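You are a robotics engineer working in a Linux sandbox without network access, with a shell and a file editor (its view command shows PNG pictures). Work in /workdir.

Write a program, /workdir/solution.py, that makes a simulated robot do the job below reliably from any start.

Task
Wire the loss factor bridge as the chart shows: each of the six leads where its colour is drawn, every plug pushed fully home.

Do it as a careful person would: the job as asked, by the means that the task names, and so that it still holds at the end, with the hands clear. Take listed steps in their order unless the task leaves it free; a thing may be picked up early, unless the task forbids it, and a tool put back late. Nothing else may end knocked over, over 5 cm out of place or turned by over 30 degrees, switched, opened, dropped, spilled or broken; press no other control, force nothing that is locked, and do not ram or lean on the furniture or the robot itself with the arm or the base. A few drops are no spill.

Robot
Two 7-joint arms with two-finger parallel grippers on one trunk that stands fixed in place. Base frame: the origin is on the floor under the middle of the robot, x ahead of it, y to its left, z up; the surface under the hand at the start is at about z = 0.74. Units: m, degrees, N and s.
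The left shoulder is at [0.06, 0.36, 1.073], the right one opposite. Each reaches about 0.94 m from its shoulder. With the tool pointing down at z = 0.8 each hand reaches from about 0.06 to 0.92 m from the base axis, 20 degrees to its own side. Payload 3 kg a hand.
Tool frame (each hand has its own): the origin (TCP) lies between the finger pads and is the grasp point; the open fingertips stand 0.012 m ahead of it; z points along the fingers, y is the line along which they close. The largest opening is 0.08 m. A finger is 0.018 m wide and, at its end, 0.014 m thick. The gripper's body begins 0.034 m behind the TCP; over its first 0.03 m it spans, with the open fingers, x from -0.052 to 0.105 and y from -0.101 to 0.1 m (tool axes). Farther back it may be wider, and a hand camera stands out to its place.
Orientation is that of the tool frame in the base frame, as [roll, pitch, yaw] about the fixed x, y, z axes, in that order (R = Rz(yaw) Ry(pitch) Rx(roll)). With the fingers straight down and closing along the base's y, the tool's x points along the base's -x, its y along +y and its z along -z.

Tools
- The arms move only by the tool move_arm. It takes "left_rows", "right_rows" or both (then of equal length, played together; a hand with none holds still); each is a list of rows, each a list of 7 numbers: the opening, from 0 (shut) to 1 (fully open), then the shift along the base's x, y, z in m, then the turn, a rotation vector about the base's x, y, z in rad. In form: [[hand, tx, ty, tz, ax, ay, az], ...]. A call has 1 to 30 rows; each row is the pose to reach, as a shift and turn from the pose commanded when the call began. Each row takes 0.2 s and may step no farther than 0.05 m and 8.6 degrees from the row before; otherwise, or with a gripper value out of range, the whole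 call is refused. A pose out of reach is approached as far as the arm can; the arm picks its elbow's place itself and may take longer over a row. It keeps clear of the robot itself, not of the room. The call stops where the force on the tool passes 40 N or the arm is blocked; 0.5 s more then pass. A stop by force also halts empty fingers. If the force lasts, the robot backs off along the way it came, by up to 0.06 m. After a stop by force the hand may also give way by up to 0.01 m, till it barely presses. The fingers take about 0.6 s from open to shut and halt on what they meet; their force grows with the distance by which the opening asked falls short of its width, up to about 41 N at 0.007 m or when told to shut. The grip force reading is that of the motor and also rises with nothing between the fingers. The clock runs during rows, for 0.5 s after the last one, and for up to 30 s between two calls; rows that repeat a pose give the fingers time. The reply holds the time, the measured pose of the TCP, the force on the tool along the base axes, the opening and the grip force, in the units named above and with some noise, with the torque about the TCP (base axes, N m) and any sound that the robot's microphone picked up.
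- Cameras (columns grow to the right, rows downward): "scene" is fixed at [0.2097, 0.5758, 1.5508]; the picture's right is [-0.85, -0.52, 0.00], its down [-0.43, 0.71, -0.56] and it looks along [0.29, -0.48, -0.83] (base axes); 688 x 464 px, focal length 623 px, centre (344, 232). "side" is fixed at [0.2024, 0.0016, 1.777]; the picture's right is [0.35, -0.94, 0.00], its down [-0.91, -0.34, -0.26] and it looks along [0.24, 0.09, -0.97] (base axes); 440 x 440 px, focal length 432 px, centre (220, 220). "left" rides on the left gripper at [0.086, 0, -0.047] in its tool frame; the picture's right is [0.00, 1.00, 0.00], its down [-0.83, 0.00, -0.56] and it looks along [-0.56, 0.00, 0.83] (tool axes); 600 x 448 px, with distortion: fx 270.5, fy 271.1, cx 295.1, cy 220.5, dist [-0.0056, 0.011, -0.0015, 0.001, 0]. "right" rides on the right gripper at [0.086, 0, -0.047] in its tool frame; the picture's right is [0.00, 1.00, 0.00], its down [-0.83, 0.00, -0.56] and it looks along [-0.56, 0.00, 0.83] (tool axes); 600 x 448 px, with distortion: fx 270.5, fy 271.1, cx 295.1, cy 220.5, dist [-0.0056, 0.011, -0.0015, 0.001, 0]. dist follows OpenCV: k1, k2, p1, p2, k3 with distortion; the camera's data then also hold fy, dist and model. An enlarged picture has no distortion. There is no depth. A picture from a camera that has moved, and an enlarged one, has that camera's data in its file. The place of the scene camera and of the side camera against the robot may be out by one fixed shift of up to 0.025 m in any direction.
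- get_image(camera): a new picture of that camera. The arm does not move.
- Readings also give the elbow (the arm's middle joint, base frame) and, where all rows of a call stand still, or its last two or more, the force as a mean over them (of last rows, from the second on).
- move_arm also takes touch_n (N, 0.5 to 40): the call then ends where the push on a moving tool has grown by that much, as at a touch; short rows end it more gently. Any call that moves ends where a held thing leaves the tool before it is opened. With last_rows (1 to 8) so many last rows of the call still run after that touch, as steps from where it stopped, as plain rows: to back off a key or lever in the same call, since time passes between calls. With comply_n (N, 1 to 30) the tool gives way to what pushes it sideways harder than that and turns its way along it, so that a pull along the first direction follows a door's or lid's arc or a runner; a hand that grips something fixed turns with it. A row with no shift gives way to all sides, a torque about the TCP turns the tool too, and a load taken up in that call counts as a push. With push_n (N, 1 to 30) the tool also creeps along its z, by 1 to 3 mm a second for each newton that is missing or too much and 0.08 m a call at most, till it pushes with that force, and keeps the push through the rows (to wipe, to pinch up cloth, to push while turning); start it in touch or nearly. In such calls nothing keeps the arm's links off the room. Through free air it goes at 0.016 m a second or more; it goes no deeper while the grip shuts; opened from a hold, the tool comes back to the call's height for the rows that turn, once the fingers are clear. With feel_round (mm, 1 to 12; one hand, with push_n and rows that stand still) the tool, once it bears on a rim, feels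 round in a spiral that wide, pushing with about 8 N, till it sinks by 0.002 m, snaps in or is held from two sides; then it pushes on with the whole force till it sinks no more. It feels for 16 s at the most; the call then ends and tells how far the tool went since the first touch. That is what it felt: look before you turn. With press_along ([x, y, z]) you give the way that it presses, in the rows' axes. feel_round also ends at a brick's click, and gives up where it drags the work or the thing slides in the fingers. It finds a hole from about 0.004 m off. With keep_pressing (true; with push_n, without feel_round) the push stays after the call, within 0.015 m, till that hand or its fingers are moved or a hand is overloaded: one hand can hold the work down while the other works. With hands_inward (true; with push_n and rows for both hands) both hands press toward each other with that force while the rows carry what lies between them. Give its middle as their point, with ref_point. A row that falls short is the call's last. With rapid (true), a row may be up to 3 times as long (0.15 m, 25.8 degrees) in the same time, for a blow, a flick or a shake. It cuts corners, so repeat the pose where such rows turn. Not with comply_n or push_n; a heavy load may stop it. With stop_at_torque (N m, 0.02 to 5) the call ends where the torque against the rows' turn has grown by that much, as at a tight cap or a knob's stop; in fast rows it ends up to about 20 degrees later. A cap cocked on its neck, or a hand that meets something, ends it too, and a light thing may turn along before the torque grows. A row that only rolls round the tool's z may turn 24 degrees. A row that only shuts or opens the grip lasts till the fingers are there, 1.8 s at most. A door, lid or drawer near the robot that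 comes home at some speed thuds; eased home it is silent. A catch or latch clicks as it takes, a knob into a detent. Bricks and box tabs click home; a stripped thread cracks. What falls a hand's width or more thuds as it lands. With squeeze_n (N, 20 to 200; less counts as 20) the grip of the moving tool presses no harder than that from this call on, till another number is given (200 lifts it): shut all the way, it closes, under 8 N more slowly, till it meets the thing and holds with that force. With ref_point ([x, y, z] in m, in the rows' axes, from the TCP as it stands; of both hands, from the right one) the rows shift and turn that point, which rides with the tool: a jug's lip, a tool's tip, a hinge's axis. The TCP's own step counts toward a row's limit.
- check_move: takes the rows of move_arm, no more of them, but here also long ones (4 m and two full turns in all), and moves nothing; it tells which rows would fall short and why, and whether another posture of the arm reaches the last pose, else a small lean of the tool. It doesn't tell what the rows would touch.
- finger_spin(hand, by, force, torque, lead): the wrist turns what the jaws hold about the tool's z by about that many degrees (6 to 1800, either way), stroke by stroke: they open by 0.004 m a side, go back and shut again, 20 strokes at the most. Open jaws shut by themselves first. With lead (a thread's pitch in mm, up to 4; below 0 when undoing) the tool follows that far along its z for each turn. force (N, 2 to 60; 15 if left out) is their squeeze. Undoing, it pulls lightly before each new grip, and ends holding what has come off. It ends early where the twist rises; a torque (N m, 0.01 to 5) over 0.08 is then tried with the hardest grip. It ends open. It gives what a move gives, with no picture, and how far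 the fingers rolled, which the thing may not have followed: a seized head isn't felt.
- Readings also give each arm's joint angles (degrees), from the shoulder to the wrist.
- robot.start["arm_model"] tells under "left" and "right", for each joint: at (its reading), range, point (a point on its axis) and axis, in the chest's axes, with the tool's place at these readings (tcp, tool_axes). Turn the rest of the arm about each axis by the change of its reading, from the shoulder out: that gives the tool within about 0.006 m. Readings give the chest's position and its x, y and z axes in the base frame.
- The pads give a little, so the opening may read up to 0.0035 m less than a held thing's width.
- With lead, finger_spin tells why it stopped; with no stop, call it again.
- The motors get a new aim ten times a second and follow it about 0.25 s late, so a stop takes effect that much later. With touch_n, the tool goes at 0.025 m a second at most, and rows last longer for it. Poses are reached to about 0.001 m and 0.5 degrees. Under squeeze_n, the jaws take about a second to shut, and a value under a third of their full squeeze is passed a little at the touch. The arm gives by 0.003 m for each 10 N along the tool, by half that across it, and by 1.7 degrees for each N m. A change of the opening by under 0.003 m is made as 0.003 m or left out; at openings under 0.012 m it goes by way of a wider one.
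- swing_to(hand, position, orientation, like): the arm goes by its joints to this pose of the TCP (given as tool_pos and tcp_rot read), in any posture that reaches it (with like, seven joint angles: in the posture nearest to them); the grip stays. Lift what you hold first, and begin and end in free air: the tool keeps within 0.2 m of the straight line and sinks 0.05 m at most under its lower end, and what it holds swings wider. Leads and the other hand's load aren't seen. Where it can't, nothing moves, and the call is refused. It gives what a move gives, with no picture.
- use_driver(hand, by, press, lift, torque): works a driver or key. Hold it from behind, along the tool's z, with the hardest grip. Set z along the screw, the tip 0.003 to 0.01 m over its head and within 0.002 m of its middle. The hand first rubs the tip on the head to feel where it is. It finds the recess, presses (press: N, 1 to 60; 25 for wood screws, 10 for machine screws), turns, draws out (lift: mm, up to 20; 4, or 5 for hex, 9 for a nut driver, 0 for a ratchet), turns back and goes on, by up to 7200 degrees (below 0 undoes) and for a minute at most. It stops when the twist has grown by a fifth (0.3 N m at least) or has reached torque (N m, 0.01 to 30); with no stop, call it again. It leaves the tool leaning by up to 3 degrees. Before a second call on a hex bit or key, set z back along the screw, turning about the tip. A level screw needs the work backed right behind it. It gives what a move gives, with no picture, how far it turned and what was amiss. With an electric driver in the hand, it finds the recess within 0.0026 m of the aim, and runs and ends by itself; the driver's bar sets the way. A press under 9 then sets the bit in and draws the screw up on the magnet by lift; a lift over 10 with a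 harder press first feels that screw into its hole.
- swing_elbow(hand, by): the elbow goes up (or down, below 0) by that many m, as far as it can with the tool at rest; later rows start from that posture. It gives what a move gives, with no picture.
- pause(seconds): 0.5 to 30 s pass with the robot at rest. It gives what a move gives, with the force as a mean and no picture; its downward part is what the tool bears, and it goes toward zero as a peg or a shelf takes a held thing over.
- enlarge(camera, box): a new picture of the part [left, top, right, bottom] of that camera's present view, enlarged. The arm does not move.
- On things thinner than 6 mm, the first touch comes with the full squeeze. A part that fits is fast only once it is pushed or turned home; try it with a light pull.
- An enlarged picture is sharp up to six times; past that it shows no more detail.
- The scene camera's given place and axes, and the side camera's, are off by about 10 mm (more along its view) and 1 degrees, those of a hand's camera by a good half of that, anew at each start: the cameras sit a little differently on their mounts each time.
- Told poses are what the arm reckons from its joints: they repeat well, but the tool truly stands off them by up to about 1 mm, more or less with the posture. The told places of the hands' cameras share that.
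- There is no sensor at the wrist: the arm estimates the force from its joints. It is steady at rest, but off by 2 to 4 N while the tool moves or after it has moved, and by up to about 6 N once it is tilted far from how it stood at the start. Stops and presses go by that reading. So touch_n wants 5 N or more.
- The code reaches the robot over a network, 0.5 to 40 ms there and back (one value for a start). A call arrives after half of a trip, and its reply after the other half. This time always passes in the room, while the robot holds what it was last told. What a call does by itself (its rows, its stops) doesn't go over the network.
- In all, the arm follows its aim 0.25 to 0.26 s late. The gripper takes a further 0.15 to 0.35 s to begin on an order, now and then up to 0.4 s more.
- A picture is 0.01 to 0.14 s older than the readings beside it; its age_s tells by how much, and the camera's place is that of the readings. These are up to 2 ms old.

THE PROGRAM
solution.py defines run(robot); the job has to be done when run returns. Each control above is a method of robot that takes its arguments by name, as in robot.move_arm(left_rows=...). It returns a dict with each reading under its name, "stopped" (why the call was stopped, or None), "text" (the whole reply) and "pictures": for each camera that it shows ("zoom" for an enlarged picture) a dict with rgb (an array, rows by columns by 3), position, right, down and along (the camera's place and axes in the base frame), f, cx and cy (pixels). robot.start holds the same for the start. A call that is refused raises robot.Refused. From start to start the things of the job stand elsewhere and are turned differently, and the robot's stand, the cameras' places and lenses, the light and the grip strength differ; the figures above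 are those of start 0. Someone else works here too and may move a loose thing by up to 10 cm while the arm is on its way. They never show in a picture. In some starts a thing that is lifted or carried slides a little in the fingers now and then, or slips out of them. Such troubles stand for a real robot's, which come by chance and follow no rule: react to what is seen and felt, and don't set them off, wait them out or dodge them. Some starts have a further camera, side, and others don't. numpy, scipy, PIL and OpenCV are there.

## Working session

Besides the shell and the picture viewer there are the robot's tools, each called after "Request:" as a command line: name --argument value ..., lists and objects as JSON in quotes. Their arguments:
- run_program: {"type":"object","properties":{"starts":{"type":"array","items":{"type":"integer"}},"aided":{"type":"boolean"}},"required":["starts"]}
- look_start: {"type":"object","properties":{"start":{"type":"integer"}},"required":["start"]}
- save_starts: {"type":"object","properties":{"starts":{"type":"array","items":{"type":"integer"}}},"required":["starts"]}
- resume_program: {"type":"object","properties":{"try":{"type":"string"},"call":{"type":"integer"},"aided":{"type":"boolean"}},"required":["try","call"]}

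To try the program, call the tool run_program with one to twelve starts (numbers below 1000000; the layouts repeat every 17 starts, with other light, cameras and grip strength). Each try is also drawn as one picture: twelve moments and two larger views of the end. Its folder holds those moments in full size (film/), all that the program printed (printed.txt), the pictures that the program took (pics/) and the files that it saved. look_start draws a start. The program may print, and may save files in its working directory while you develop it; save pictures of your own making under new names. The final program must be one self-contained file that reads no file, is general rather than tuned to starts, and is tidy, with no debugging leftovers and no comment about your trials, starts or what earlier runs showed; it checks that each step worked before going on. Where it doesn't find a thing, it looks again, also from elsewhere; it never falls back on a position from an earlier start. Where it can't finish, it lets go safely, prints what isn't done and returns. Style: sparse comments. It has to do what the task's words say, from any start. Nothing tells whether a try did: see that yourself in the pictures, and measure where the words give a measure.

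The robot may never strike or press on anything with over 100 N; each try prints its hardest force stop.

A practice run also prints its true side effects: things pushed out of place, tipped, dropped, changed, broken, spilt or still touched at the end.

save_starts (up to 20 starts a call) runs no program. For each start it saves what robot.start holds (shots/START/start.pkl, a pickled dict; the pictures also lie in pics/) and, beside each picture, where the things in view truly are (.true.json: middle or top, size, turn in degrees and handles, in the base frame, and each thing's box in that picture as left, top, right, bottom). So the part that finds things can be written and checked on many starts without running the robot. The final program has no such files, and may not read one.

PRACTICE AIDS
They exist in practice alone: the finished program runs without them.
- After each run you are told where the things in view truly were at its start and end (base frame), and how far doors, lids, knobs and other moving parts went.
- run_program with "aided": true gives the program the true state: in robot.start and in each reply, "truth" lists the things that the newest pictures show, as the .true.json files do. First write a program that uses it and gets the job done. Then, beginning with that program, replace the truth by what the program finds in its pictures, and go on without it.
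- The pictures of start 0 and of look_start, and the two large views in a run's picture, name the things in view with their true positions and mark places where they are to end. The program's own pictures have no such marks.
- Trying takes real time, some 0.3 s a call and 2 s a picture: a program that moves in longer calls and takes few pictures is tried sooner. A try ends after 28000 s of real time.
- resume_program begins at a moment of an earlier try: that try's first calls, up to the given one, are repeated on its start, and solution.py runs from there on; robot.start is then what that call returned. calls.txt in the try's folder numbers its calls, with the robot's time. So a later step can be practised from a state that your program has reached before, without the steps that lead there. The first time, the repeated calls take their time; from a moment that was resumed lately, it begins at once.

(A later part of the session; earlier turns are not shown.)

```bash
cd /workdir && wc -l src/*.py && cat src/70_job.py
```

```text
  285 src/10_base.py
  160 src/20_sockets.py
  159 src/30_plugs.py
  185 src/40_table.py
  107 src/45_cables.py
  163 src/50_grips.py
  199 src/60_hand.py
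  447 src/70_job.py
   35 src/debug.py
   12 src/probe.py
   16 src/survey_main.py
 1768 total


NEAR_LEADS, FAR_LEADS = list(WIRING)[:4], list(WIRING)[4:]
# Where along the row the far leads' plugs wait, clear of the other leads: the outer plug first.
WAITING_SPOTS = {9: 0.42, 11: 0.35, 7: -0.39, 1: -0.32}
SEARCH_PLACES = [(ahead + shift, left + shift) for shift in (0.0, 0.05, -0.06)
                 for ahead, left in ((0.0, 0.42), (-0.13, 0.37), (-0.13, 0.12), (-0.13, -0.12), (-0.13, -0.37), (0.0, -0.42))]
MOST_STEPS, MOST_TROUBLES = 150, 14


class Job:
    """Keeps track of the leads and sockets and chooses what to do next."""

    def __init__(self, robot):
        self.hands = [Hand(robot, name) for name in SIDE]
        self.filled, self.ends, self.last_seen = {}, {}, {}
        self.failed_grips, self.out_of_reach = [], []
        self.takes, self.shifts, self.hoists = (collections.Counter() for _ in range(3))
        self.row = self.table = self.unchecked = None

    def prepare(self):
        for hand in self.hands:
            hand.follow(hand.way_to((0.44, 0.5 * hand.side, 1.06), (180 * hand.side, 0, 0)), rest=0)
        for hand in self.hands:
            calibrate(hand, find_row(hand))
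            if not self.table:
                self.row, self.table = hand.row, Table(hand.row)
            for left in (0.12, 0.37):
                self.look(hand, -0.13, left * hand.side, 0.335)
            hand.park()

    def use(self, hand):
        for other in self.hands:
            if other is not hand and other.row:
                other.park()
        if hand.swivel()[0] < 5:
            dbg("   lost posture", hand.name)  # DBG
            hand.take_posture()
        return hand

    def covers(self, hand):
        home = [home_plug(self.row, socket).world(PLUG_BODY * 1.2) for socket in self.filled]
        return [instruments(self.row), *hand_covers(hand), *home]

    def look(self, hand, ahead, left, distance):
        """Maps the table from above the given place."""
        target = self.row.place(np.clip(ahead, -0.2, 0.03 if abs(left) > 0.33 else -0.03), left, LYING_Z)
        for tilt in (24, 16, 8, 0):
            angles = (self.row.yaw, tilt, 0)
            position = hand.aimed(target, distance, angles, 10)
            if hand.stretch(position, angles) > EASY_STRETCH - 0.01:
                break
        self.use(hand).travel(hand.way_to(position, angles), rest=2)
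        self.table.update(hand.picture([70, 0, 530, 345]), self.covers(hand))

    def hand_for(self, point):
        """The hand that is at work already if it reaches the point with ease, else the nearer one."""
        return min(self.hands, key=lambda hand: -hand.side * point[1] + 0.3 * np.linalg.norm(hand.position - point))

    def was_seen(self, *plugs):
        """Looks at those places that have not been seen since the last move; True if there were none."""
        seen = True
        for plug in plugs:
            if not self.table.is_fresh(plug.middle):
                self.look(self.hand_for(plug.middle), *self.row.local(plug.middle), 0.305)
                self.table.fresh[self.table.cell(plug.middle)], seen = True, False
                plug.score = min(plug.score, UNSURE)  # a plug that is seen again gets a new entry
        return seen

    def match(self, sockets, plugs):
        """Pairs plugs with leads by where they lay before, and with a lead's sockets left to left, so it is not twisted."""
        plugs = sorted(plugs, key=lambda plug: -self.row.local(plug.middle)[1])
        if all(k in self.last_seen for k in sockets):
            sockets = min(itertools.permutations(sockets, len(plugs)),
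                          key=lambda order: sum(self.last_seen[k].distance(plug) ** 0.5 for k, plug in zip(order, plugs)))
        pairs = {}
        for socket, plug in zip(sockets, plugs):
            pairs[min(k for k in LEAD_OF[socket] if k not in pairs and k not in self.filled)] = plug
        return pairs

    def assign(self):
        """Gives each socket its plug. Returns the colours in doubt."""
        self.ends, doubts = {socket: home_plug(self.row, socket) for socket in self.filled}, []
        for colour in COLOURS:
            sockets = [k for k in range(12) if WIRING[LEAD_OF[k]] == colour and k not in self.filled]
            plugs = sorted((plug for plug in self.table.plugs if plug.colour == colour), key=lambda plug: -plug.score)
            pairs = self.match(sockets, plugs[:len(sockets)])
            self.ends.update(pairs)
            confusable = (len({LEAD_OF[k] for k in sockets}) > 1 and not all(self.table.is_fresh(plug.middle) for plug in pairs.values())
                          and any(plug.distance(self.last_seen.get(k, plug)) > 0.09 for k, plug in pairs.items()))
            if confusable or (sockets and sum(plug.score > SURE for plug in plugs) != len(sockets)):
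                doubts.append(colour)
            else:
                self.last_seen.update(pairs)
        return doubts

    def locate(self):
        """Looks again at plugs that are in doubt, and searches the table from other places for those missing."""
        side = min(self.hands, key=lambda hand: hand.position[2]).side
        while doubts := self.assign():
            if self.was_seen(*(plug for plug in self.table.plugs if plug.colour in doubts)):
                if self.table.searches >= (len(SEARCH_PLACES) if len(self.ends) < 12 else 6):
                    return
                dbg("search", self.table.searches, [(p.colour, np.round(self.row.local(p.middle), 2).tolist(), round(float(p.score), 2)) for p in self.table.plugs if p.colour in doubts])  # DBG
                ahead, left = SEARCH_PLACES[self.table.searches]
                self.table.searches += 1
                self.look(self.hand_for(self.row.place(ahead, side * left, 1.0)), ahead, side * left, 0.335)

    def lift_off(self, grip):
        """Waypoints that bring the gripped plug out from under a cable before or behind it, and off the table."""
        start, plug = grip.position, grip.plug
        front = self.table.kinds(plug.world(block(np.arange(0.016, 0.032, CELL), np.arange(-5, 6) * CELL, (0,))))
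        foreign = ~np.isin(front, (UNSEEN, BARE, COLOURS.index("yellow"), COLOURS.index(plug.colour)))
        if self.table.cover(plug, grip.offset + 0.012, 1) > 0.002 or foreign.mean() > 0.15:
            way = [start + 0.004 * UP, start + 0.012 * UP - min(max(grip.room - 0.01, 0.02), 0.04) * plug.axis]
        elif grip.room < 0.12 and not grip.traps:
            slides = grip.room < 0.04 and self.row.local(plug.along(0.06))[0] < -0.05
            way = [start + 0.008 * UP + 0.03 * slides * heading(plug.yaw)]
            way.append(np.r_[way[0][:2], TABLE_Z + 0.13])
        else:
            way = [start + 0.03 * UP]
        return [(position, grip.angles) for position in way]

    def way_along(self, grip, position, angles):
        """Waypoints from a grip, along a lane in front of the plugs that are home, to a pose."""
        way = self.lift_off(grip)
        (ahead, left), (end_ahead, end_left) = self.row.local(way[-1][0]), self.row.local(position)
        lane = -0.17 if abs(left - end_left) > 0.15 else -0.125
        return way + [(self.row.place(min(ahead, lane), left, position[2]), grip.angles),
                      (self.row.place(min(end_ahead, lane), end_left, position[2]), angles), (position, angles)]

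    def way_over(self, grip, position, angles):
        """Waypoints that lift the whole lead clear of the others, set its far plug down first and end at a pose."""
        left, end_left = self.row.local(grip.position)[1], self.row.local(position)[1]
        beside = end_left + 0.13 * np.sign(left - end_left)
        places = [(-0.14, np.clip(left, -0.3, 0.3), HOIST_Z), (-0.14, beside, HOIST_Z), (-0.14, beside, HOIST_Z - 0.09),
                  (-0.19, beside, HOIST_Z - 0.17)]
        return self.lift_off(grip) + [(self.row.place(*place), angles) for place in places] + [(position, angles)]

    def come_over(self, hand, grip, ends):
        """Brings the hand over the plug; False if it could not take it so, or bring it to the given poses."""
        grip.angles[0] = (wrap(grip.angles[0] * hand.side - 70) + 70) * hand.side
        way = (hand, grip.flip, grip.tilt)
        if (not all(hand.in_reach(*pose) for pose in [(grip.position, grip.angles), (grip.hover(), grip.angles), *ends])
                or any(np.linalg.norm(grip.position - spot) < 0.02 and way == old for spot, old in self.out_of_reach)):
            return False
        if self.use(hand).travel(hand.way_to(grip.hover(), grip.angles), gap=grip.gap, rest=2):
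            hand.keep_elbow_out()
            if hand.can_reach(grip.position, grip.angles):
                return True
        dbg("   cannot come over", hand.name, grip.position, grip.angles, hand.reply["stopped"], np.round(hand.read("joint angles")))  # DBG
        self.out_of_reach.append((grip.position, way))
        return False

    def look_closer(self, hand, grip):
        """Takes a close look from above and gives the corrected grip, or None if things are not as they seemed."""
        plug = grip.plug
        view, covers = hand.close_up([plug.middle, grip.position], 0.055), self.covers(hand)
        self.table.update(view, covers)
        near = [other for other in self.table.plugs if other.colour == plug.colour and other.distance(plug) < 0.02
                and abs(wrap(other.yaw - plug.yaw)) < 25]
        if not near:
            dbg("!! gone", plug.colour)  # DBG
            return None
        plug = near[0]
        if not isinstance(grip, Tow):
            fitted, body, *_ = fit_plug(view, plug, (0.003, 0.003, 0.002, 0.1, 0.06), covers)
            dbg("   fit", fitted.middle, "yaw %.1f pitch %.1f agree %.2f %.2f score %.2f" % (fitted.yaw, fitted.pitch, body, _[0], plug.score))  # DBG
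            self.table.forget(plug)
            if body < 0.4 and plug.score < SURE:
                self.table.refuted.append(plug)
                return None
            plug = fitted if body > 0.4 else plug
            self.table.plugs.append(plug)
        closer = best_grip(self.table, self.filled, plug, grip_kind(grip), self.failed_grips)
        dbg("   grip", closer and (type(closer).__name__, closer.flip, closer.tilt, getattr(closer, "skew", 0), getattr(closer, "offset", 0), getattr(closer, "clearance", 0), bool(closer.traps), round(float(closer.cost), 2)), round(float(grip.cost), 2))  # DBG
        if not closer or closer.cost > grip.cost + 2.5 or np.linalg.norm(closer.position - grip.position) > 0.04:
            return None
        closer.angles[0] = grip.angles[0] + wrap(closer.angles[0] - grip.angles[0])
        return closer

    def take(self, hand, grip, socket):
        self.takes[socket] += MATE[socket] in self.filled
        self.table.go_stale()
        self.failed_grips.append(grip)
        hand.take(grip)
        self.failed_grips.pop()
        self.table.forget(grip.plug)
        hand.close_up([grip.plug.along(-0.015), grip.plug.along(PIN_TIP), grip.position], 0.03)  # DBG

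    def plug_in(self, socket):
        """Puts the socket's plug in if one hand can do it all; False if none can."""
        plug = self.ends[socket]
        grip = best_grip(self.table, self.filled, plug, TO_PLUG_IN, self.failed_grips)
        if not grip or grip.cost + 3 * grip.traps > 4.5 + 1.5 * self.shifts[socket]:
            dbg("no direct grip for", socket, grip and (round(float(grip.cost), 1), bool(grip.traps)))  # DBG
            return False
        for hand in sorted(self.hands, key=lambda hand: hand.effort(grip, self.row.sockets[socket])):
            front = hand.front_of(socket)
            home = (self.row.place(-0.01, SOCKET_SPOTS[socket], SOCKET_Z + 0.01), front[0][1])
            if self.come_over(hand, grip, front + [home]):
                dbg("PLUG", plug.colour, np.round(self.row.local(plug.middle), 3), round(plug.yaw), "->", socket, hand.name)  # DBG
                if grip := self.look_closer(hand, grip):
                    self.take(hand, grip, socket)
                    hand.carry(self.way_along(grip, *front[0]))
                    self.unchecked = hand, socket
                    hand.insert(socket, self.filled)
                return True
        return False

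    def check(self, hand, socket, allowed):
        """Sees that the socket's plug stands out by no more than is allowed, and pushes it again if it does."""
        self.filled.pop(socket, None)
        for _ in range(3):
            plug, standing_out = hand.seated(socket)
            if standing_out < allowed:
                self.filled[socket] = hand, standing_out
                return
            if hand.push_again(plug, socket):
                allowed = 0.003
        raise Trouble(f"the plug in socket {socket + 1} does not go home")

    def free_spots(self, socket, goal=None, whole=False):
        """Places to lay the socket's plug down, near the goal along the row or else near by; the best first."""
        plug, spots = self.ends[socket], []
        goal = self.row.local(plug.middle)[1] if goal is None else goal
        others = {k: end for k, end in self.ends.items() if k != socket and not (whole and k == MATE[socket])}
        kind = self.table.without(plug)
        patch = block(np.arange(-0.034, 0.04, 0.003), np.arange(-0.033, 0.034, 0.003), (0,))
        for ahead, left in itertools.product(np.arange(-0.265, -0.099, 0.015), np.arange(-0.435, 0.44, 0.015)):
            there = Plug(plug.colour, self.row.place(ahead, left, LYING_Z), self.row.inward)
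            kinds = kind[self.table.cell(there.world(patch))]
            cost = 6 * abs(left - goal) + 4 * abs(ahead + 0.15) + 16 * np.mean(kinds >= 0) + np.mean(kinds == UNSEEN)
            cost += max(hand.cramp(there.along(-0.045) + 0.07 * UP, (0, GRIP_TILT, 0)) for hand in self.hands)
            cost += 40 * max(min(0.04 + 0.02 * self.shifts[socket], 0.1) - there.distance(plug), 0)
            cost += 40 * max(span(there, others.get(MATE[socket], there)) - (CABLE_LENGTH - 0.04), 0)
            for k, other in others.items():
                cost += 5 * (other.distance(there) < 0.055)
                if k == MATE[socket] or (other.colour == plug.colour and k not in self.filled):
                    cost += 4 * (on_its_side(self.row, socket, there, k, other) < 0.04)
            spots.append((cost, there))
        return sorted(spots, key=lambda spot: spot[0])

    def ways_to_shift(self, plug, spots, kinds):
        """The (grip, hand, spot) by which the plug could be moved to one of the spots; the best first."""
        ways = []
        grips = [best_grip(self.table, self.filled, plug, kind, self.failed_grips) for kind in kinds]
        for grip, hand in itertools.product(filter(None, grips), self.hands):
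            for cost, there in (spot for spot in spots if grip.can_bring(spot[1])):
                position, angles = grip.pose_for(there, hand.side)
                if (hand.in_reach(position + 0.06 * UP, angles) and hand.in_reach(position, angles)
                        and hand_is_clear(self.row, self.filled, position, angles, 0.026)):
                    cost += grip.cost + hand.effort(grip, there.middle) + hand.cramp(position + 0.06 * UP, angles)
                    ways.append((cost, grip, hand, there))
                    break
        return [way[1:] for way in sorted(ways, key=lambda way: way[0])]

    def bring(self, hand, grip, there, way):
        """Tows the plug, or carries it by the given way and lays it down."""
        position, angles = grip.pose_for(there, hand.side)
        if isinstance(grip, Tow):
            self.table.plugs.append(there)
            hand.tow(grip, position)
        else:
            if way == self.way_over: dbg("LIFT")  # DBG
            hand.carry(way(grip, np.r_[position[:2], TABLE_Z + 0.045 if grip.traps else CARRY_Z], angles))
            self.table.plugs.append(hand.lay_down())
            hand.release()

    def shift(self, socket, spots, kinds=TO_SHIFT, whole=False):
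        """Lays the plug, or with it the whole lead, down at one of the spots; False if no hand can."""
        plug = self.ends[socket]
        if not self.was_seen(spots[0][1]):
            return True
        for grip, hand, there in self.ways_to_shift(plug, spots, kinds):
            if not (whole and grip.traps) and self.come_over(hand, grip, []):
                dbg("PULL" if isinstance(grip, Tow) else "SHIFT", socket, plug.colour, np.round(self.row.local(plug.middle), 3), round(plug.yaw), "->", np.round(self.row.local(there.middle), 3), hand.name)  # DBG
                if grip := self.look_closer(hand, grip):
                    self.shifts[socket] += 1
                    self.hoists[LEAD_OF[socket]] += whole
                    self.take(hand, grip, socket)
                    self.bring(hand, grip, there, self.way_over if whole else self.way_along)
                return True
        dbg("!! cannot shift", socket)  # DBG
        return False

    def unplug(self, socket, spots):
        """Pulls a plug out again and lifts its lead clear by it."""
        dbg("!! UNPLUG", socket)  # DBG
        self.hoists[LEAD_OF[socket]] += 1
        self.takes[MATE[socket]] = 0
        hand = self.use(self.filled.pop(socket)[0])
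        plug, _ = hand.seated(socket)
        self.table.go_stale()
        self.unchecked = hand, socket
        grip = hand.pull_out(plug)
        self.unchecked = None
        there = min(spots, key=lambda spot: spot[0] + hand.cramp(*grip.pose_for(spot[1], hand.side)))[1]
        self.bring(hand, grip, there, self.way_over)

    def hoist(self, sockets):
        """Lifts a lead by one of these plugs clear of all others and lays it down in the middle; False if no hand can."""
        lead = LEAD_OF[sockets[0]]
        if self.hoists[lead] >= 2:
            return False
        goal = np.clip(SOCKET_SPOTS[list(lead)].mean(), -0.1, 0.1)
        for socket in self.filled.keys() & lead:
            self.unplug(socket, self.free_spots(socket, goal, whole=True))
            return True
        return any(self.shift(k, self.free_spots(k, goal, whole=True), FROM_BEHIND, whole=True)
                   for k in sorted(sockets, key=lambda k: -self.table.free_run(self.ends[k])))

    def clear_the_way(self, forecast):
        """Moves a far lead's plug aside if a cable would come to lie on it; True if there was something to see to."""
        for socket, goal in WAITING_SPOTS.items():
            lead = LEAD_OF[socket]
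            if (all(k in self.ends and k not in self.filled for k in lead) and not self.shifts[socket]
                    and abs(self.row.local(self.ends[socket].middle)[1]) < abs(goal) - 0.03
                    and any(map(forecast.in_the_way, lead))
                    and (not self.was_seen(self.ends[socket]) or self.shift(socket, self.free_spots(socket, goal)))):
                return True
        return False

    def make_room(self, forecast, first):
        """Moves a plug aside on which the cable of the first one would come to lie; True if there was something to see to."""
        lead, cost = LEAD_OF[first], forecast.best(forecast.filled)[0]
        done = forecast.filled.union([first]).intersection(lead)
        for socket in forecast.loose.difference(lead):
            plug = self.ends[socket]
            if (not self.shifts[socket] and forecast.cover(socket, lead, done) > 0.7
                    and plug.axis @ self.row.inward > 0.65 and self.table.free_run(plug) > 0.03):
                if not self.was_seen(plug):
                    return True
                spots = [(base + 5 * (forecast.with_end(socket, there).best(forecast.filled)[0] - cost), there)
                         for base, there in self.free_spots(socket)[:90:3]]
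                spots = sorted((spot for spot in spots if spot[0] < -0.5), key=lambda spot: spot[0])
                dbg("room", first, socket, [(round(float(c), 1), np.round(self.row.local(p.middle), 2).tolist()) for c, p in spots[:3]])  # DBG
                if spots and self.shift(socket, spots, FROM_BEHIND):
                    return True
        return False

    def advance(self, lead):
        """Plugs in an end of a far lead, or brings one nearer by as much as its cable allows."""
        sockets = [k for k in lead if k not in self.filled]
        if not self.was_seen(*(self.ends[k] for k in sockets)):
            return True
        if len(sockets) == 2 and any(self.table.free_run(self.ends[k]) < CABLE_LENGTH for k in lead) and self.hoist(lead):
            return True
        forecast = Forecast(self.table, self.ends, self.filled, [lead])
        if any(forecast.strain(k, MATE[k] in self.filled) < 0.5 and self.plug_in(k) for k in sockets):
            return True

        def gain(k):
            home = home_plug(self.row, k)
            return self.ends[k].distance(home) - self.free_spots(k, SOCKET_SPOTS[k])[0][1].distance(home) - 0.02 * self.shifts[k]

        return any(self.shift(k, self.free_spots(k, SOCKET_SPOTS[k])) for k in sorted(sockets, key=gain, reverse=True))

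    def step(self):
        """Takes one look, or moves one plug."""
        self.locate()
        stuck = [k for k in LEAD_OF if k not in self.ends or (k not in self.filled and self.takes[k] >= 4)]
        if any(MATE[k] in self.ends and self.hoist([MATE[k]]) for k in stuck):
            return
        near, far = ([lead for lead in leads if self.ends.keys() >= set(lead)] for leads in (NEAR_LEADS, FAR_LEADS))
        forecast = Forecast(self.table, self.ends, self.filled, near)
        order = forecast.best(forecast.filled)[1]
        dbg("plan %.2f" % forecast.best(forecast.filled)[0], order, {k: forecast.riders(k) for k in near if forecast.loose.intersection(k) and forecast.riders(k)})  # DBG
        if order and (self.clear_the_way(forecast) or self.make_room(forecast, order[0])):
            return
        for socket in order:
            if (not self.was_seen(self.ends[socket], self.ends[MATE[socket]]) or self.plug_in(socket)
                    or self.shift(socket, self.free_spots(socket))):
                return
        if not any(self.advance(lead) for lead in far if any(k not in self.filled for k in lead)):
            self.takes.update(dict.fromkeys(LEAD_OF.keys() - self.filled, 2))
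            self.table.go_stale()
            self.out_of_reach.clear()
            raise Trouble("no loose plug can be found and reached")

    def inspect(self):
        """Looks once more at every plug that was put in."""
        for hand in self.hands:
            for socket, (by, standing_out) in sorted(self.filled.items(), reverse=hand.side < 0):
                if by is hand:
                    self.check(self.use(hand), socket, standing_out + 0.0008)

    def put_back(self, hand):
        """Lays the held plug down halfway back to where it was taken, or where its cable stops the hand."""
        self.unchecked = None
        ahead, left = self.row.local(hand.position)
        socket = min((k for k in self.ends if k not in self.filled), key=lambda k: self.ends[k].distance(hand.taken))
        there = self.free_spots(socket, (left + self.row.local(hand.taken.middle)[1]) / 2)[0][1]
        angles = (self.row.yaw + 180 * round((hand.angles[0] - self.row.yaw) / 180), hand.angles[1], 0)
        hand.travel([(self.row.place(min(ahead, -0.08), left, hand.position[2] + 0.005), None),
                     (np.r_[(there.middle - attitude(angles) @ hand.held[0])[:2], CARRY_Z], angles)], touch_n=TUG_N)
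        hand.give_way()
        self.table.plugs.append(hand.lay_down())
        hand.release()

    def make_safe(self):
        """Lays down whatever a hand still holds, and lifts the hands off the table."""
        for hand in self.hands:
            hand.give_way()
            if hand.held:
                self.put_back(hand)
            elif hand.position[2] < TRAVEL_Z - 0.005:
                hand.rise()

    def work(self):
        """Goes on till all plugs are home and inspected, or till too much has gone wrong; True if it is done."""
        self.prepare()
        troubles = 0
        for _ in range(MOST_STEPS):
            try:
                self.make_safe()
                if troubles > MOST_TROUBLES:
                    break
                if self.unchecked:
                    (hand, socket), self.unchecked = self.unchecked, None
                    self.check(hand, socket, 0.003)
                if len(self.filled) == len(LEAD_OF):
                    self.inspect()
                    return True
                self.step()
            except Exception as trouble:
                if not isinstance(trouble, Trouble): import traceback; dbg("!!", traceback.format_exc())  # DBG
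                print(trouble)
                troubles += 1
        return False


def run(robot):
    job, done = Job(robot), False
    try:
        done = job.work()
    except (Trouble, robot.Refused) as trouble:
        print(trouble)
    for hand in job.hands:
        with contextlib.suppress(Trouble, robot.Refused):
            if hand.held:
                hand.lay_down()
                hand.release()
        hand.park()
    dbg("!! filled", sorted(job.filled))  # DBG
    loose = [f"the {WIRING[LEAD_OF[k]]} plug of socket {k + 1}" for k in sorted(LEAD_OF) if k not in job.filled]
    print("All six leads are wired." if done else f"Not done: {', '.join(loose) or 'the last inspection'}.")
```

```bash
cd /workdir && cat src/60_hand.py
```

```text
TUG_N = 12


class Hand(Arm):
    """An arm with the skills to take a plug, carry it, lay it down and push it into a socket."""

    def __init__(self, robot, name):
        super().__init__(robot, name)
        self.colour = self.held = self.taken = None

    def confirm(self, reached):
        if self.held and self.read("finger_gap") < 0.010:
            self.held = None
            raise Trouble(f"the {self.colour} plug slipped out of the {self.name} hand")
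        if not reached:
            raise Trouble(f"the {self.name} arm did not get through: {self.reply['stopped'] or 'out of reach'}")

    def move(self, waypoints, **options):
        self.confirm(self.follow(waypoints, **options))

    def carry(self, waypoints):
        """Moves slowly, and stops where a cable holds the hand back."""
        self.confirm(self.travel(waypoints, step=0.03, touch_n=TUG_N))

    def cramp(self, position, angles):
        """A cost for working so close to the shoulder that the elbow cannot stay out."""
        return 35 * max(EASY_STRETCH - self.stretch(position, angles), 0)

    def effort(self, grip, goal):
        """A cost for taking the plug to a goal: the hand works best on its own side."""
        return self.cramp(grip.hover(), grip.angles) - self.side * (grip.position + goal)[1]

    def held_plug(self):
        return Plug(self.colour, self.at() + self.axes() @ self.held[0], self.axes() @ self.held[1])

    def take(self, grip):
        """From above the plug: comes down round it, or round its cable, and shuts."""
        self.move([(grip.position + 0.022 * UP, grip.angles)], gap=grip.gap, step=0.025)
        if not self.go(grip.position, grip.angles, step=0.005, touch_n=8):
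            if np.linalg.norm(self.at() - grip.position) > 0.003:
                raise Trouble(f"the fingers could not come down round the {grip.plug.colour} lead")
            self.go(self.position + 0.001 * UP)
        self.go(gap=0.0, rest=2)
        dbg("   gap", self.read("finger_gap"), self.read("grasp_force"), self.at() - grip.position, self.force())  # DBG
        if not grip.widths[0] < self.read("finger_gap") < grip.widths[1]:
            self.go(gap=grip.gap, rest=2)
            raise Trouble(f"the {grip.plug.colour} lead was not gripped well")
        if not isinstance(grip, Tow):
            self.colour, self.held, self.taken = grip.plug.colour, grip.held(), grip.plug

    def tow(self, grip, end):
        self.carry([(grip.position + 0.01 * grip.back + 0.005 * UP, None), (grip.position + 0.04 * grip.back + 0.02 * UP, None),
                    (end - 0.015 * grip.back + 0.016 * UP, None), (end, None)])
        dbg("   towed", self.read("finger_gap"), self.force())  # DBG
        self.release(grip.gap)

    def release(self, gap=0.026, back=0.0):
        self.held = None
        self.go(gap=gap, rest=2)
        clear = self.position - max(back, 0) * self.row.inward
        self.carry([(clear, None), (clear + 0.06 * UP, None)])

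    def give_way(self):
        """After a stop, yields to whatever pulls or pushes on the hand."""
        if self.reply["stopped"] and np.linalg.norm(self.force()) > 6:
            self.go(self.position + 0.025 * unit(self.force()), step=0.01, touch_n=TUG_N)

    def rise(self):
        """Lifts the empty hand off the table, fingers down, so that no cable stays on them."""
        self.go(gap=max(self.gap, 0.026))
        self.carry([(np.r_[self.position[:2], TRAVEL_Z], (self.angles[0], min(self.angles[1], 10), 0))])

    def lay_down(self):
        """Lowers the held plug till it or a fingertip is on the table, and gives it as it lies."""
        plug = self.held_plug()
        lowest = min(plug.world(PLUG_BODY)[:, 2].min(), (self.at() + FINGER @ self.axes().T)[:, 2].min() - 0.001)
        target = self.position - (lowest - TABLE_Z - 0.0015) * UP
        self.follow([(target + 0.015 * UP, None)], step=0.02)
        self.go(target, step=0.005, touch_n=7)
        return Plug(plug.colour, np.r_[plug.middle[:2], LYING_Z], heading(plug.yaw))

    def measure_held(self):
        """Looks at how the plug sits between the fingers. Its height shows by its width, which changes with its roll."""
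        guess = self.held_plug()
        view = self.close_up([guess.along(-0.005), guess.along(PIN_TIP)], 0.011)

        def fit(shift, roll):
            return fit_plug(view, guess.moved(shift, roll=roll), (0.004, 0.001, 0.003, 0.02, 0.08), hand_covers(self))

        rough = closest(fit(shift, 0) for shift in np.arange(-0.012, 0.013, 0.004)).plug
        slid = (rough.middle - guess.middle) @ guess.axis
        plug, body, pin, _ = closest(fit(slid, roll) for roll in np.radians(np.arange(-22.5, 22, 2.5)))
        d = plug.middle - guess.middle  # DBG
        dbg("   held: along %.1f across %.1f up %.1f yaw %.1f pitch %.1f agree %.2f %.2f roll %.0f" % (d @ guess.axis * 1000, d @ guess.across * 1000, d[2] * 1000, plug.yaw - guess.yaw, plug.pitch, body, pin, np.degrees(plug.roll)))  # DBG
        if body < 0.45 or pin < 0.45:
            raise Trouble(f"the {self.colour} plug does not sit well in the fingers")
        self.held = (plug.middle - self.at()) @ self.axes(), plug.axis @ self.axes()

    def front_of(self, socket):
        """Two poses from which the hand, with a plug in it, sees the socket's hole."""
        angles = (self.row.yaw, GRIP_TILT, 0)
        return [(self.row.place(-0.125, SOCKET_SPOTS[socket] + 0.045 * self.side, CARRY_Z), angles),
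                (self.row.place(-0.100, SOCKET_SPOTS[socket], CARRY_Z - 0.022), angles)]

    def find_hole(self, socket):
        """Sights the socket's hole from both poses in front of it and gives its place."""
        guess, sightings = self.row.sockets[socket], []
        for pose in self.front_of(socket):
            self.move([pose], step=0.025, rest=2)
            view = self.close_up(guess, 0.02)
            pixel = find_ring(view, guess, self.row.inward, 0.005)
            if pixel is not None:
                sightings.append((view.position, unit(view.rays(pixel)[0])))
        matrix = np.eye(3) / 0.0012 ** 2
        vector = matrix @ guess
        for origin, ray in sightings:
            weight = (np.eye(3) - np.outer(ray, ray)) / 0.00012 ** 2
            matrix, vector = matrix + weight, vector + weight @ origin
        hole = np.linalg.solve(matrix, vector)
        dbg("   hole", len(sightings), ((hole - guess) * 1000).round(1))  # DBG
        return hole

    def pose_at(self, hole):
        """The pose that holds the plug level with its pin's tip at the hole."""
        plug = self.held_plug()
        angles = self.angles + [wrap(self.row.yaw - plug.yaw), -np.clip(plug.pitch, -10, 10), 0]
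        return hole - attitude(angles) @ (self.held[0] + PIN_TIP * self.held[1]), angles

    def push_home(self, face):
        """Pushes on in small steps till the plug has snapped in; face is the TCP's place with the pin's tip at the hole."""
        inward, snapped = self.row.inward, False
        depth, push = (self.at() - face) @ inward, (self.rest_force - self.force()) @ inward
        for _ in range(16):
            self.confirm(True)
            step = 0.002 if snapped else 0.003 if push < 12 and depth < 0.009 else 0.0015
            self.go(self.position + step * inward, pressing=True, rest=0)
            depth, push = (self.at() - face) @ inward, (self.rest_force - self.force()) @ inward
            dbg("      push %.1f mm %.1f N" % (depth * 1000, push), ((self.at() - face) * 1000).round(1), self.force(), self.reply.get("heard"))  # DBG
            was_home, snapped = snapped, snapped or "snap" in self.reply["text"]
            if was_home or push > 31 or self.reply["stopped"] or (push > 14 and depth < 0.003):
                break
        self.go(self.position - max(push - 3, 0) * 0.0003 * inward)
        return snapped, depth

    def insert(self, socket, filled):
        """Finds the hole, aims the pin at it and pushes the plug home."""
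        inward = self.row.inward
        for lift in (0.0, 0.0, 0.002, -0.002):
            hole = self.find_hole(socket)
            self.measure_held()
            face, angles = self.pose_at(hole + lift * UP)
            if (abs(self.held_plug().pitch) > 13
                    or not hand_is_clear(self.row, filled, face + (PIN_LENGTH - 0.001) * inward, angles, 0.016)):
                raise Trouble(f"the {self.colour} plug has slid too far in the fingers")
            self.move([(face - 0.03 * inward, angles), (face - 0.006 * inward, angles)], step=0.012)
            self.move([(face - 0.003 * inward, angles)])
            self.rest_force = self.force()
            dbg("   pre", ((self.at() - face) * 1000).round(1), self.rest_force, self.read("elbow"))  # DBG
            self.go(face + 0.007 * inward, angles, step=0.002, touch_n=7)
            dbg("   stage1", ((self.at() - face) * 1000).round(1), self.force())  # DBG
            snapped, depth = self.push_home(face)
            if snapped or depth > PIN_LENGTH - 0.001:
                self.release(back=depth - PIN_LENGTH)
                return
            self.go(self.position - (max(depth, 0) + 0.015) * inward, step=0.004)
        raise Trouble(f"the {self.colour} plug did not go into socket {socket + 1}")

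    def pull_out(self, plug):
        grip = Grip(plug, 0, GRIP_TILT, 0, 0.0, 0.0022)
        self.take(grip)
        if not self.go(self.position - 0.036 * self.row.inward, step=0.003):
            self.release()
            raise Trouble(f"the {plug.colour} plug does not come out")
        self.confirm(True)
        grip.position = self.position
        return grip

    def push_again(self, plug, socket):
        """Takes hold of a plug that is not quite home and pushes it in; True if it went all the way."""
        self.take(Grip(plug, 0, GRIP_TILT, 0, -0.006, 0.0022))
        self.rest_force = self.force()
        snapped, depth = self.push_home(self.at() + self.row.sockets[socket] - plug.along(PIN_TIP))
        self.release(back=depth - PIN_LENGTH)
        return snapped or depth > PIN_LENGTH - 0.002

    def seated(self, socket):
        """Looks down on the socket. Gives the plug in it and how far that stands out."""
        home = home_plug(self.row, socket)
        self.confirm(self.travel([(self.row.place(-0.045, SOCKET_SPOTS[socket], 0.855), (self.row.yaw, GRIP_TILT, 0))], rest=2))
        view, covers = self.close_up(home.along(-0.008), 0.03), [instruments(self.row), *hand_covers(self)]
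        fits = [fit_plug(view, home.moved(-back), (0.003, 0.0005, 0.0003, 0.02, 0.01), covers)
                for back in (0, 0.005, 0.010)]
        plug, body, *_ = max(fits, key=lambda fit: fit.body)
        dbg("   seated", socket, ((plug.middle - home.middle) * 1000).round(1), "agree %.2f" % body)  # DBG
        if body <= 0.5:
            raise Trouble(f"socket {socket + 1} is empty")
        return plug, (home.middle - plug.middle) @ self.row.inward
```

```bash
cd /workdir && cat src/10_base.py src/debug.py build.sh
```

```text
"""Wires the loss factor bridge: six leads, twelve plugs, as the chart shows."""
import collections
import contextlib
import functools
import itertools

import cv2
import numpy as np
from scipy import ndimage
from scipy.optimize import least_squares
from scipy.spatial.transform import Rotation

TABLE_Z = 0.74
SOCKET_Z = TABLE_Z + 0.040
CARRY_Z = TABLE_Z + 0.085
TRAVEL_Z = TABLE_Z + 0.140
HOIST_Z = TABLE_Z + 0.580
UP = np.array([0.0, 0.0, 1.0])
SIDE = {"left": 1, "right": -1}
FULL_GAP = 0.08
ELBOW_OUT = 55
EASY_STRETCH = 0.235

# The sockets from left to right: capacitor 0-2, source 3-5, bridge 6-9, specimen 10-11.
SOCKET_COLOURS = ("red", "black", "black", "red", "red", "green", "black", "black", "green", "black", "red", "black")
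WIRING = {(0, 3): "red", (2, 6): "black", (5, 8): "green", (4, 10): "red", (1, 7): "blue", (9, 11): "yellow"}
LEAD_OF = {socket: lead for lead in WIRING for socket in lead}
MATE = {socket: sum(lead) - socket for socket, lead in LEAD_OF.items()}
SOCKET_SPOTS = 0.286 - np.array([0, 42, 84, 155, 199, 243, 319, 361, 403, 445, 526, 572]) / 1000


class Trouble(Exception):
    """A step did not work."""


def unit(v):
    return np.asarray(v, float) / np.linalg.norm(v)


def wrap(angle):
    return (angle + 180.0) % 360.0 - 180.0


def heading(yaw):
    return np.array([np.cos(np.radians(yaw)), np.sin(np.radians(yaw)), 0.0])


def yaw_of(v):
    return float(np.degrees(np.arctan2(v[1], v[0])))


FINGERS_DOWN = np.diag([1.0, -1.0, -1.0])


def attitude(angles):
    """Tool axes for (yaw, tilt, roll): the camera side faces yaw and the fingers lean that way by tilt."""
    yaw, tilt, roll = angles
    return Rotation.from_euler("ZXY", [yaw, roll, -tilt], degrees=True).as_matrix() @ FINGERS_DOWN


def angles_of(axes, near_yaw):
    yaw, roll, pitch = Rotation.from_matrix(axes @ FINGERS_DOWN).as_euler("ZXY", degrees=True)
    return np.array([near_yaw + wrap(yaw - near_yaw), -pitch, roll])


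class View:
    """A picture with its camera model, corrected by the hand's measured camera mount."""

    def __init__(self, picture, mount):
        self.rgb = picture.get("rgb")
        self.told_axes = np.stack([picture["right"], picture["down"], picture["along"]], 1)
        self.told_position = np.array(picture["position"], float)
        self.focal = np.array([picture["f"], picture.get("fy", picture["f"])])
        self.centre = np.array([picture["cx"], picture["cy"]]) - 0.5
        self.dist = np.array(picture.get("dist", np.zeros(5)), float)
        self.set_mount(mount)

    def set_mount(self, mount):
        self.axes = self.told_axes @ Rotation.from_rotvec(mount[:3]).as_matrix()
        self.position = self.told_position + self.told_axes @ mount[3:]

    def project(self, points):
        local = (np.asarray(points, float) - self.position) @ self.axes
        n = local[..., :2] / np.maximum(local[..., 2:], 1e-3)
        if self.dist.any():
            k1, k2, p1, p2, k3 = self.dist
            x, y = np.clip(n[..., 0], -2, 2), np.clip(n[..., 1], -2, 2)
            r2 = x * x + y * y
            gain = 1 + r2 * (k1 + r2 * (k2 + r2 * k3))
            n = np.stack([x * gain + 2 * p1 * x * y + p2 * (r2 + 2 * x * x),
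                          y * gain + 2 * p2 * x * y + p1 * (r2 + 2 * y * y)], -1)
        return n * self.focal + self.centre

    def depth(self, points):
        return (np.asarray(points) - self.position) @ self.axes[:, 2]

    def rays(self, pixels):
        n = (np.asarray(pixels, float).reshape(-1, 1, 2) - self.centre) / self.focal
        n = cv2.undistortPoints(n, np.eye(3), self.dist).reshape(-1, 2)
        return np.c_[n, np.ones(len(n))] @ self.axes.T

    def on_level(self, pixels, z):
        d = self.rays(pixels)
        return self.position + d * ((z - self.position[2]) / np.minimum(d[:, 2], -1e-3))[:, None]

    def sees(self, points, margin=2):
        uv = self.project(points)
        rows, cols = self.rgb.shape[:2]
        return ((uv >= margin) & (uv <= np.array([cols, rows]) - 1 - margin)).all(-1)

    def sample(self, grid, image=None):
        uv = self.project(grid).astype(np.float32)
        image = self.rgb if image is None else image
        return cv2.remap(image, uv[..., 0], uv[..., 1], cv2.INTER_LINEAR, borderMode=cv2.BORDER_REPLICATE)


class Arm:
    """One arm: keeps its commanded pose, moves it along straight lines and takes pictures."""

    def __init__(self, robot, name):
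        self.robot, self.name, self.side = robot, name, SIDE[name]
        self.reply = robot.start
        self.angles = np.array([180.0 * self.side, 0.0, 0.0])
        self.sync()
        self.gap = min(self.read("finger_gap"), FULL_GAP)
        self.shoulder = np.add(robot.start["chest position"], robot.start["arm_model"][name]["point"][0])
        self.mount, self.row = np.zeros(6), None
        self.lens = robot.start["pictures"][name]
        camera = View(self.lens, self.mount)
        self.camera_at = (camera.position - self.position) @ self.axes()
        self.camera_axes = self.axes().T @ camera.axes

    def read(self, what):
        return self.reply[f"{self.name}_{what}"]

    def at(self):
        return np.array(self.read("tool_pos"))

    def axes(self):
        return Rotation.from_euler("xyz", self.read("tcp_rot"), degrees=True).as_matrix()

    def force(self):
        return np.array(self.read("wrist_force"))

    def sync(self):
        self.position, self.angles = self.at(), angles_of(self.axes(), self.angles[0])

    def step_to(self, position, angles, gap):
        turn = Rotation.from_matrix(attitude(angles) @ attitude(self.angles).T).as_rotvec()
        return [float(v) for v in (gap / FULL_GAP, *(position - self.position), *turn)]

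    def poses_along(self, waypoints, step, turn):
        poses, (p0, a0) = [], (self.position, self.angles)
        for p1, a1 in waypoints:
            p1 = p0 if p1 is None else np.array(p1, float)
            a1 = a0 if a1 is None else np.array(a1, float)
            n = int(np.ceil(max(np.linalg.norm(p1 - p0) / step, np.linalg.norm(a1 - a0) / turn, 1e-6)))
            poses += [(p0 + (p1 - p0) * k / n, a0 + (a1 - a0) * k / n) for k in range(1, n + 1)]
            p0, a0 = p1, a1
        return poses

    def stretch(self, position, angles):
        """The distance from the shoulder to the wrist, which shows how far the arm has to reach."""
        return np.linalg.norm(position - 0.207 * attitude(angles)[:, 2] - self.shoulder) - 0.088

    def in_reach(self, position, angles):
        """Whether the arm, with its elbow out, should be able to hold the tool like this."""
        bearing = yaw_of(position - self.shoulder)
        return (0.17 < self.stretch(position, angles) < 0.69 and position[1] * self.side > -0.3
                and -65 < (angles[0] - bearing) * self.side < 270)

    def can_reach(self, position, angles):
        rows = [self.step_to(position, angles, self.gap)]
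        text = self.robot.check_move(**{f"{self.name}_rows": rows})["text"]
        if "fall short" in text: dbg("   check", self.name, text[:260])  # DBG
        return "fall short" not in text

    def follow(self, waypoints, gap=None, step=0.04, turn=7.0, rest=1, pressing=False, **options):
        """Moves through (position, angles) waypoints; True if the last one was reached."""
        self.gap = self.gap if gap is None else gap
        poses = self.poses_along(waypoints, step, turn)
        poses += [poses[-1]] * rest
        reached = True
        while poses and reached:
            count = 30 if all(abs(a[0] - self.angles[0]) < 150 for _, a in poses[:30]) else 20
            batch, poses = poses[:count], poses[count:]
            rows = [self.step_to(p, a, self.gap) for p, a in batch]
            self.reply = self.robot.move_arm(**{f"{self.name}_rows": rows}, **options)
            self.position, self.angles = batch[-1]
            off_turn = Rotation.from_matrix(self.axes() @ attitude(self.angles).T).magnitude()
            reached = not self.reply["stopped"] and np.linalg.norm(self.at() - self.position) < 0.015 and off_turn < 0.07
        if not (pressing and reached):
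            self.sync()
        return reached

    def go(self, position=None, angles=None, **options):
        return self.follow([(position, angles)], **options)

    def camera(self, position=None, angles=None):
        """The camera model, without a picture, at the present or a given pose."""
        position = self.at() if position is None else position
        axes = self.axes() if angles is None else attitude(angles)
        right, down, along = (axes @ self.camera_axes).T
        return View(dict(self.lens, position=position + axes @ self.camera_at, right=right, down=down, along=along),
                    self.mount)

    def aimed(self, target, distance, angles, lift=0.0):
        """The TCP position at which the camera looks at target, which shows lift degrees above the middle."""
        axes = attitude(angles)
        sight = axes @ self.camera_axes @ [0.0, -np.sin(np.radians(lift)), np.cos(np.radians(lift))]
        return np.asarray(target) - distance * sight - axes @ self.camera_at

    def picture(self, box=None):
        if box is None:
            return View(self.robot.get_image(camera=self.name)["pictures"][self.name], self.mount)
        return View(self.robot.enlarge(camera=self.name, box=box)["pictures"]["zoom"], self.mount)

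    def close_up(self, points, margin):
        """An enlarged picture that holds the points with a margin in metres round them."""
        camera = self.camera()
        points = np.atleast_2d(points)
        uv = camera.project(points)
        pad = margin * camera.focal[0] / max(camera.depth(points).min(), 0.03)
        size = np.array(camera.rgb.shape[1::-1])
        extent = np.clip(uv.max(0) - uv.min(0) + 2 * pad, size / 6, size)
        corner = np.clip((uv.max(0) + uv.min(0) - extent) / 2, 0, size - extent)
        return self.picture([int(v) for v in (*corner, *(corner + extent))])

    def way_to(self, position, angles):
        """Waypoints that go up, across at a safe height and down."""
        position = np.array(position, float)
        way = [(np.r_[self.position[:2], TRAVEL_Z], None)] if self.position[2] < TRAVEL_Z - 0.005 else []
        if position[2] < TRAVEL_Z:
            way.append((np.r_[position[:2], TRAVEL_Z], (angles[0], min(angles[1], 20), angles[2])))
        return way + [(position, angles)]

    def swivel(self):
        """How far the elbow is swung outwards round the line from shoulder to wrist, and its height at no swing."""
        model = self.robot.start["arm_model"][self.name]
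        points, turns = np.array(model["point"]), np.radians(np.subtract(self.read("joint angles"), model["at"]))
        wrist = points[4]
        for k in (3, 2, 1, 0):
            wrist = points[k] + Rotation.from_rotvec(turns[k] * unit(model["axis"][k])).apply(wrist - points[k])
        line = unit(wrist - points[0])
        elbow = np.subtract(self.read("elbow"), self.reply["chest position"]) - points[0]
        up = unit(UP - line[2] * line)
        high, out = elbow @ up, self.side * elbow @ np.cross(up, line)
        return np.degrees(np.arctan2(out, high)), np.hypot(high, out) * up[2]

    def take_posture(self):
        """Swings the arm into the posture with the elbow out, in which the wrist has room on all sides."""
        spot, angles = np.array([0.45, 0.33 * self.side, 1.02]), (35 * self.side, 25, 0)
        self.follow(self.way_to(spot, self.angles))
        try:
            self.reply = self.robot.swing_to(
                hand=self.name, position=spot.tolist(), like=[-107, 59, 119, 159, -79, 72, -83],
                orientation=Rotation.from_matrix(attitude(angles)).as_euler("xyz", degrees=True).tolist())
        except self.robot.Refused as refusal:
            raise Trouble(f"the {self.name} arm cannot change its posture: {refusal}") from None
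        self.angles[0] = angles[0]
        self.sync()

    def keep_elbow_out(self):
        swivel, height = self.swivel()
        if swivel > 3 and abs(swivel - ELBOW_OUT) > 12:
            by = height * (np.cos(np.radians(ELBOW_OUT)) - np.cos(np.radians(swivel)))
            with contextlib.suppress(self.robot.Refused):
                self.reply = self.robot.swing_elbow(hand=self.name, by=float(by))
                self.sync()

    def travel(self, waypoints, rest=0, **options):
        """Follows the waypoints in short stages and keeps the elbow out; True if the last one was reached."""
        stages = self.poses_along(waypoints, 0.12, 30.0)
        for count, (position, angles) in enumerate(stages, 1):
            if count < len(stages) and position[2] > CARRY_Z - 0.005:
                position = position + [np.clip(EASY_STRETCH - self.stretch(position, angles), 0, 0.06), 0, 0]
            self.keep_elbow_out()
            if not self.go(position, angles, rest=rest * (count == len(stages)), **options):
                return False
        return True

    def park(self):
        spot = np.array([0.48, 0.56 * self.side, 1.03])
        if np.linalg.norm(self.position - spot) > 0.02:
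            self.travel(self.way_to(spot, (25 * self.side, 20, 0)))


import pickle as _pk, time as _tm
class _Rec:
    def __init__(s, r):
        s._r = r; s.Refused = r.Refused; s.start = r.start; s._f = open('log.pkl', 'wb'); s.k = 0; s.n = 0; s.t = 0
        s._dump('start', {}, r.start)
    def _dump(s, name, kw, rep):
        rep = dict(rep)
        rep['pictures'] = {c: dict(p, rgb=cv2.imencode('.png', p['rgb'])[1]) for c, p in rep.get('pictures', {}).items()}
        _pk.dump((name, kw, rep), s._f); s._f.flush()
        if s._f.tell() > 25e6: s.k += 1; s._f = open(f'log{s.k}.pkl', 'wb')
    def __getattr__(s, name):
        def call(**kw):
            try: rep = getattr(s._r, name)(**kw)
            except s.Refused as e:
                dbg('REFUSED', name, str(e)[:300]); raise
            s.n += 1; s._dump(name, kw, rep); s.t = rep.get('time_s', s.t)
            if rep.get('stopped'): dbg(f'    {name} stopped:', rep['stopped'][:130])
            return rep
        return call
_run = run
_print = print
_REC = [None]
_F = [None]
def dbg(*a):
    _print(f'[{_REC[0].n}]' if _REC[0] else '', *a, file=_F[0], flush=True)
def print(*a):
    dbg('!!', *a); _print(f'[{_REC[0].n}]' if _REC[0] else '', *a)
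def run(robot):
    np.set_printoptions(precision=3, suppress=True, linewidth=200)
    _F[0] = open('dbg.txt', 'w')
    _REC[0] = _Rec(robot); t = _tm.time()
    try: _run(_REC[0])
    finally: dbg('real', round(_tm.time()-t), 'sim', _REC[0].t)
#!/bin/sh
cd /workdir
cat src/[1-8]?_*.py > lib.py
if [ "$1" = final ]; then grep -v '# DBG$' lib.py > solution.py; else cat lib.py src/debug.py > solution.py; fi
python3 -c "import solution"
```

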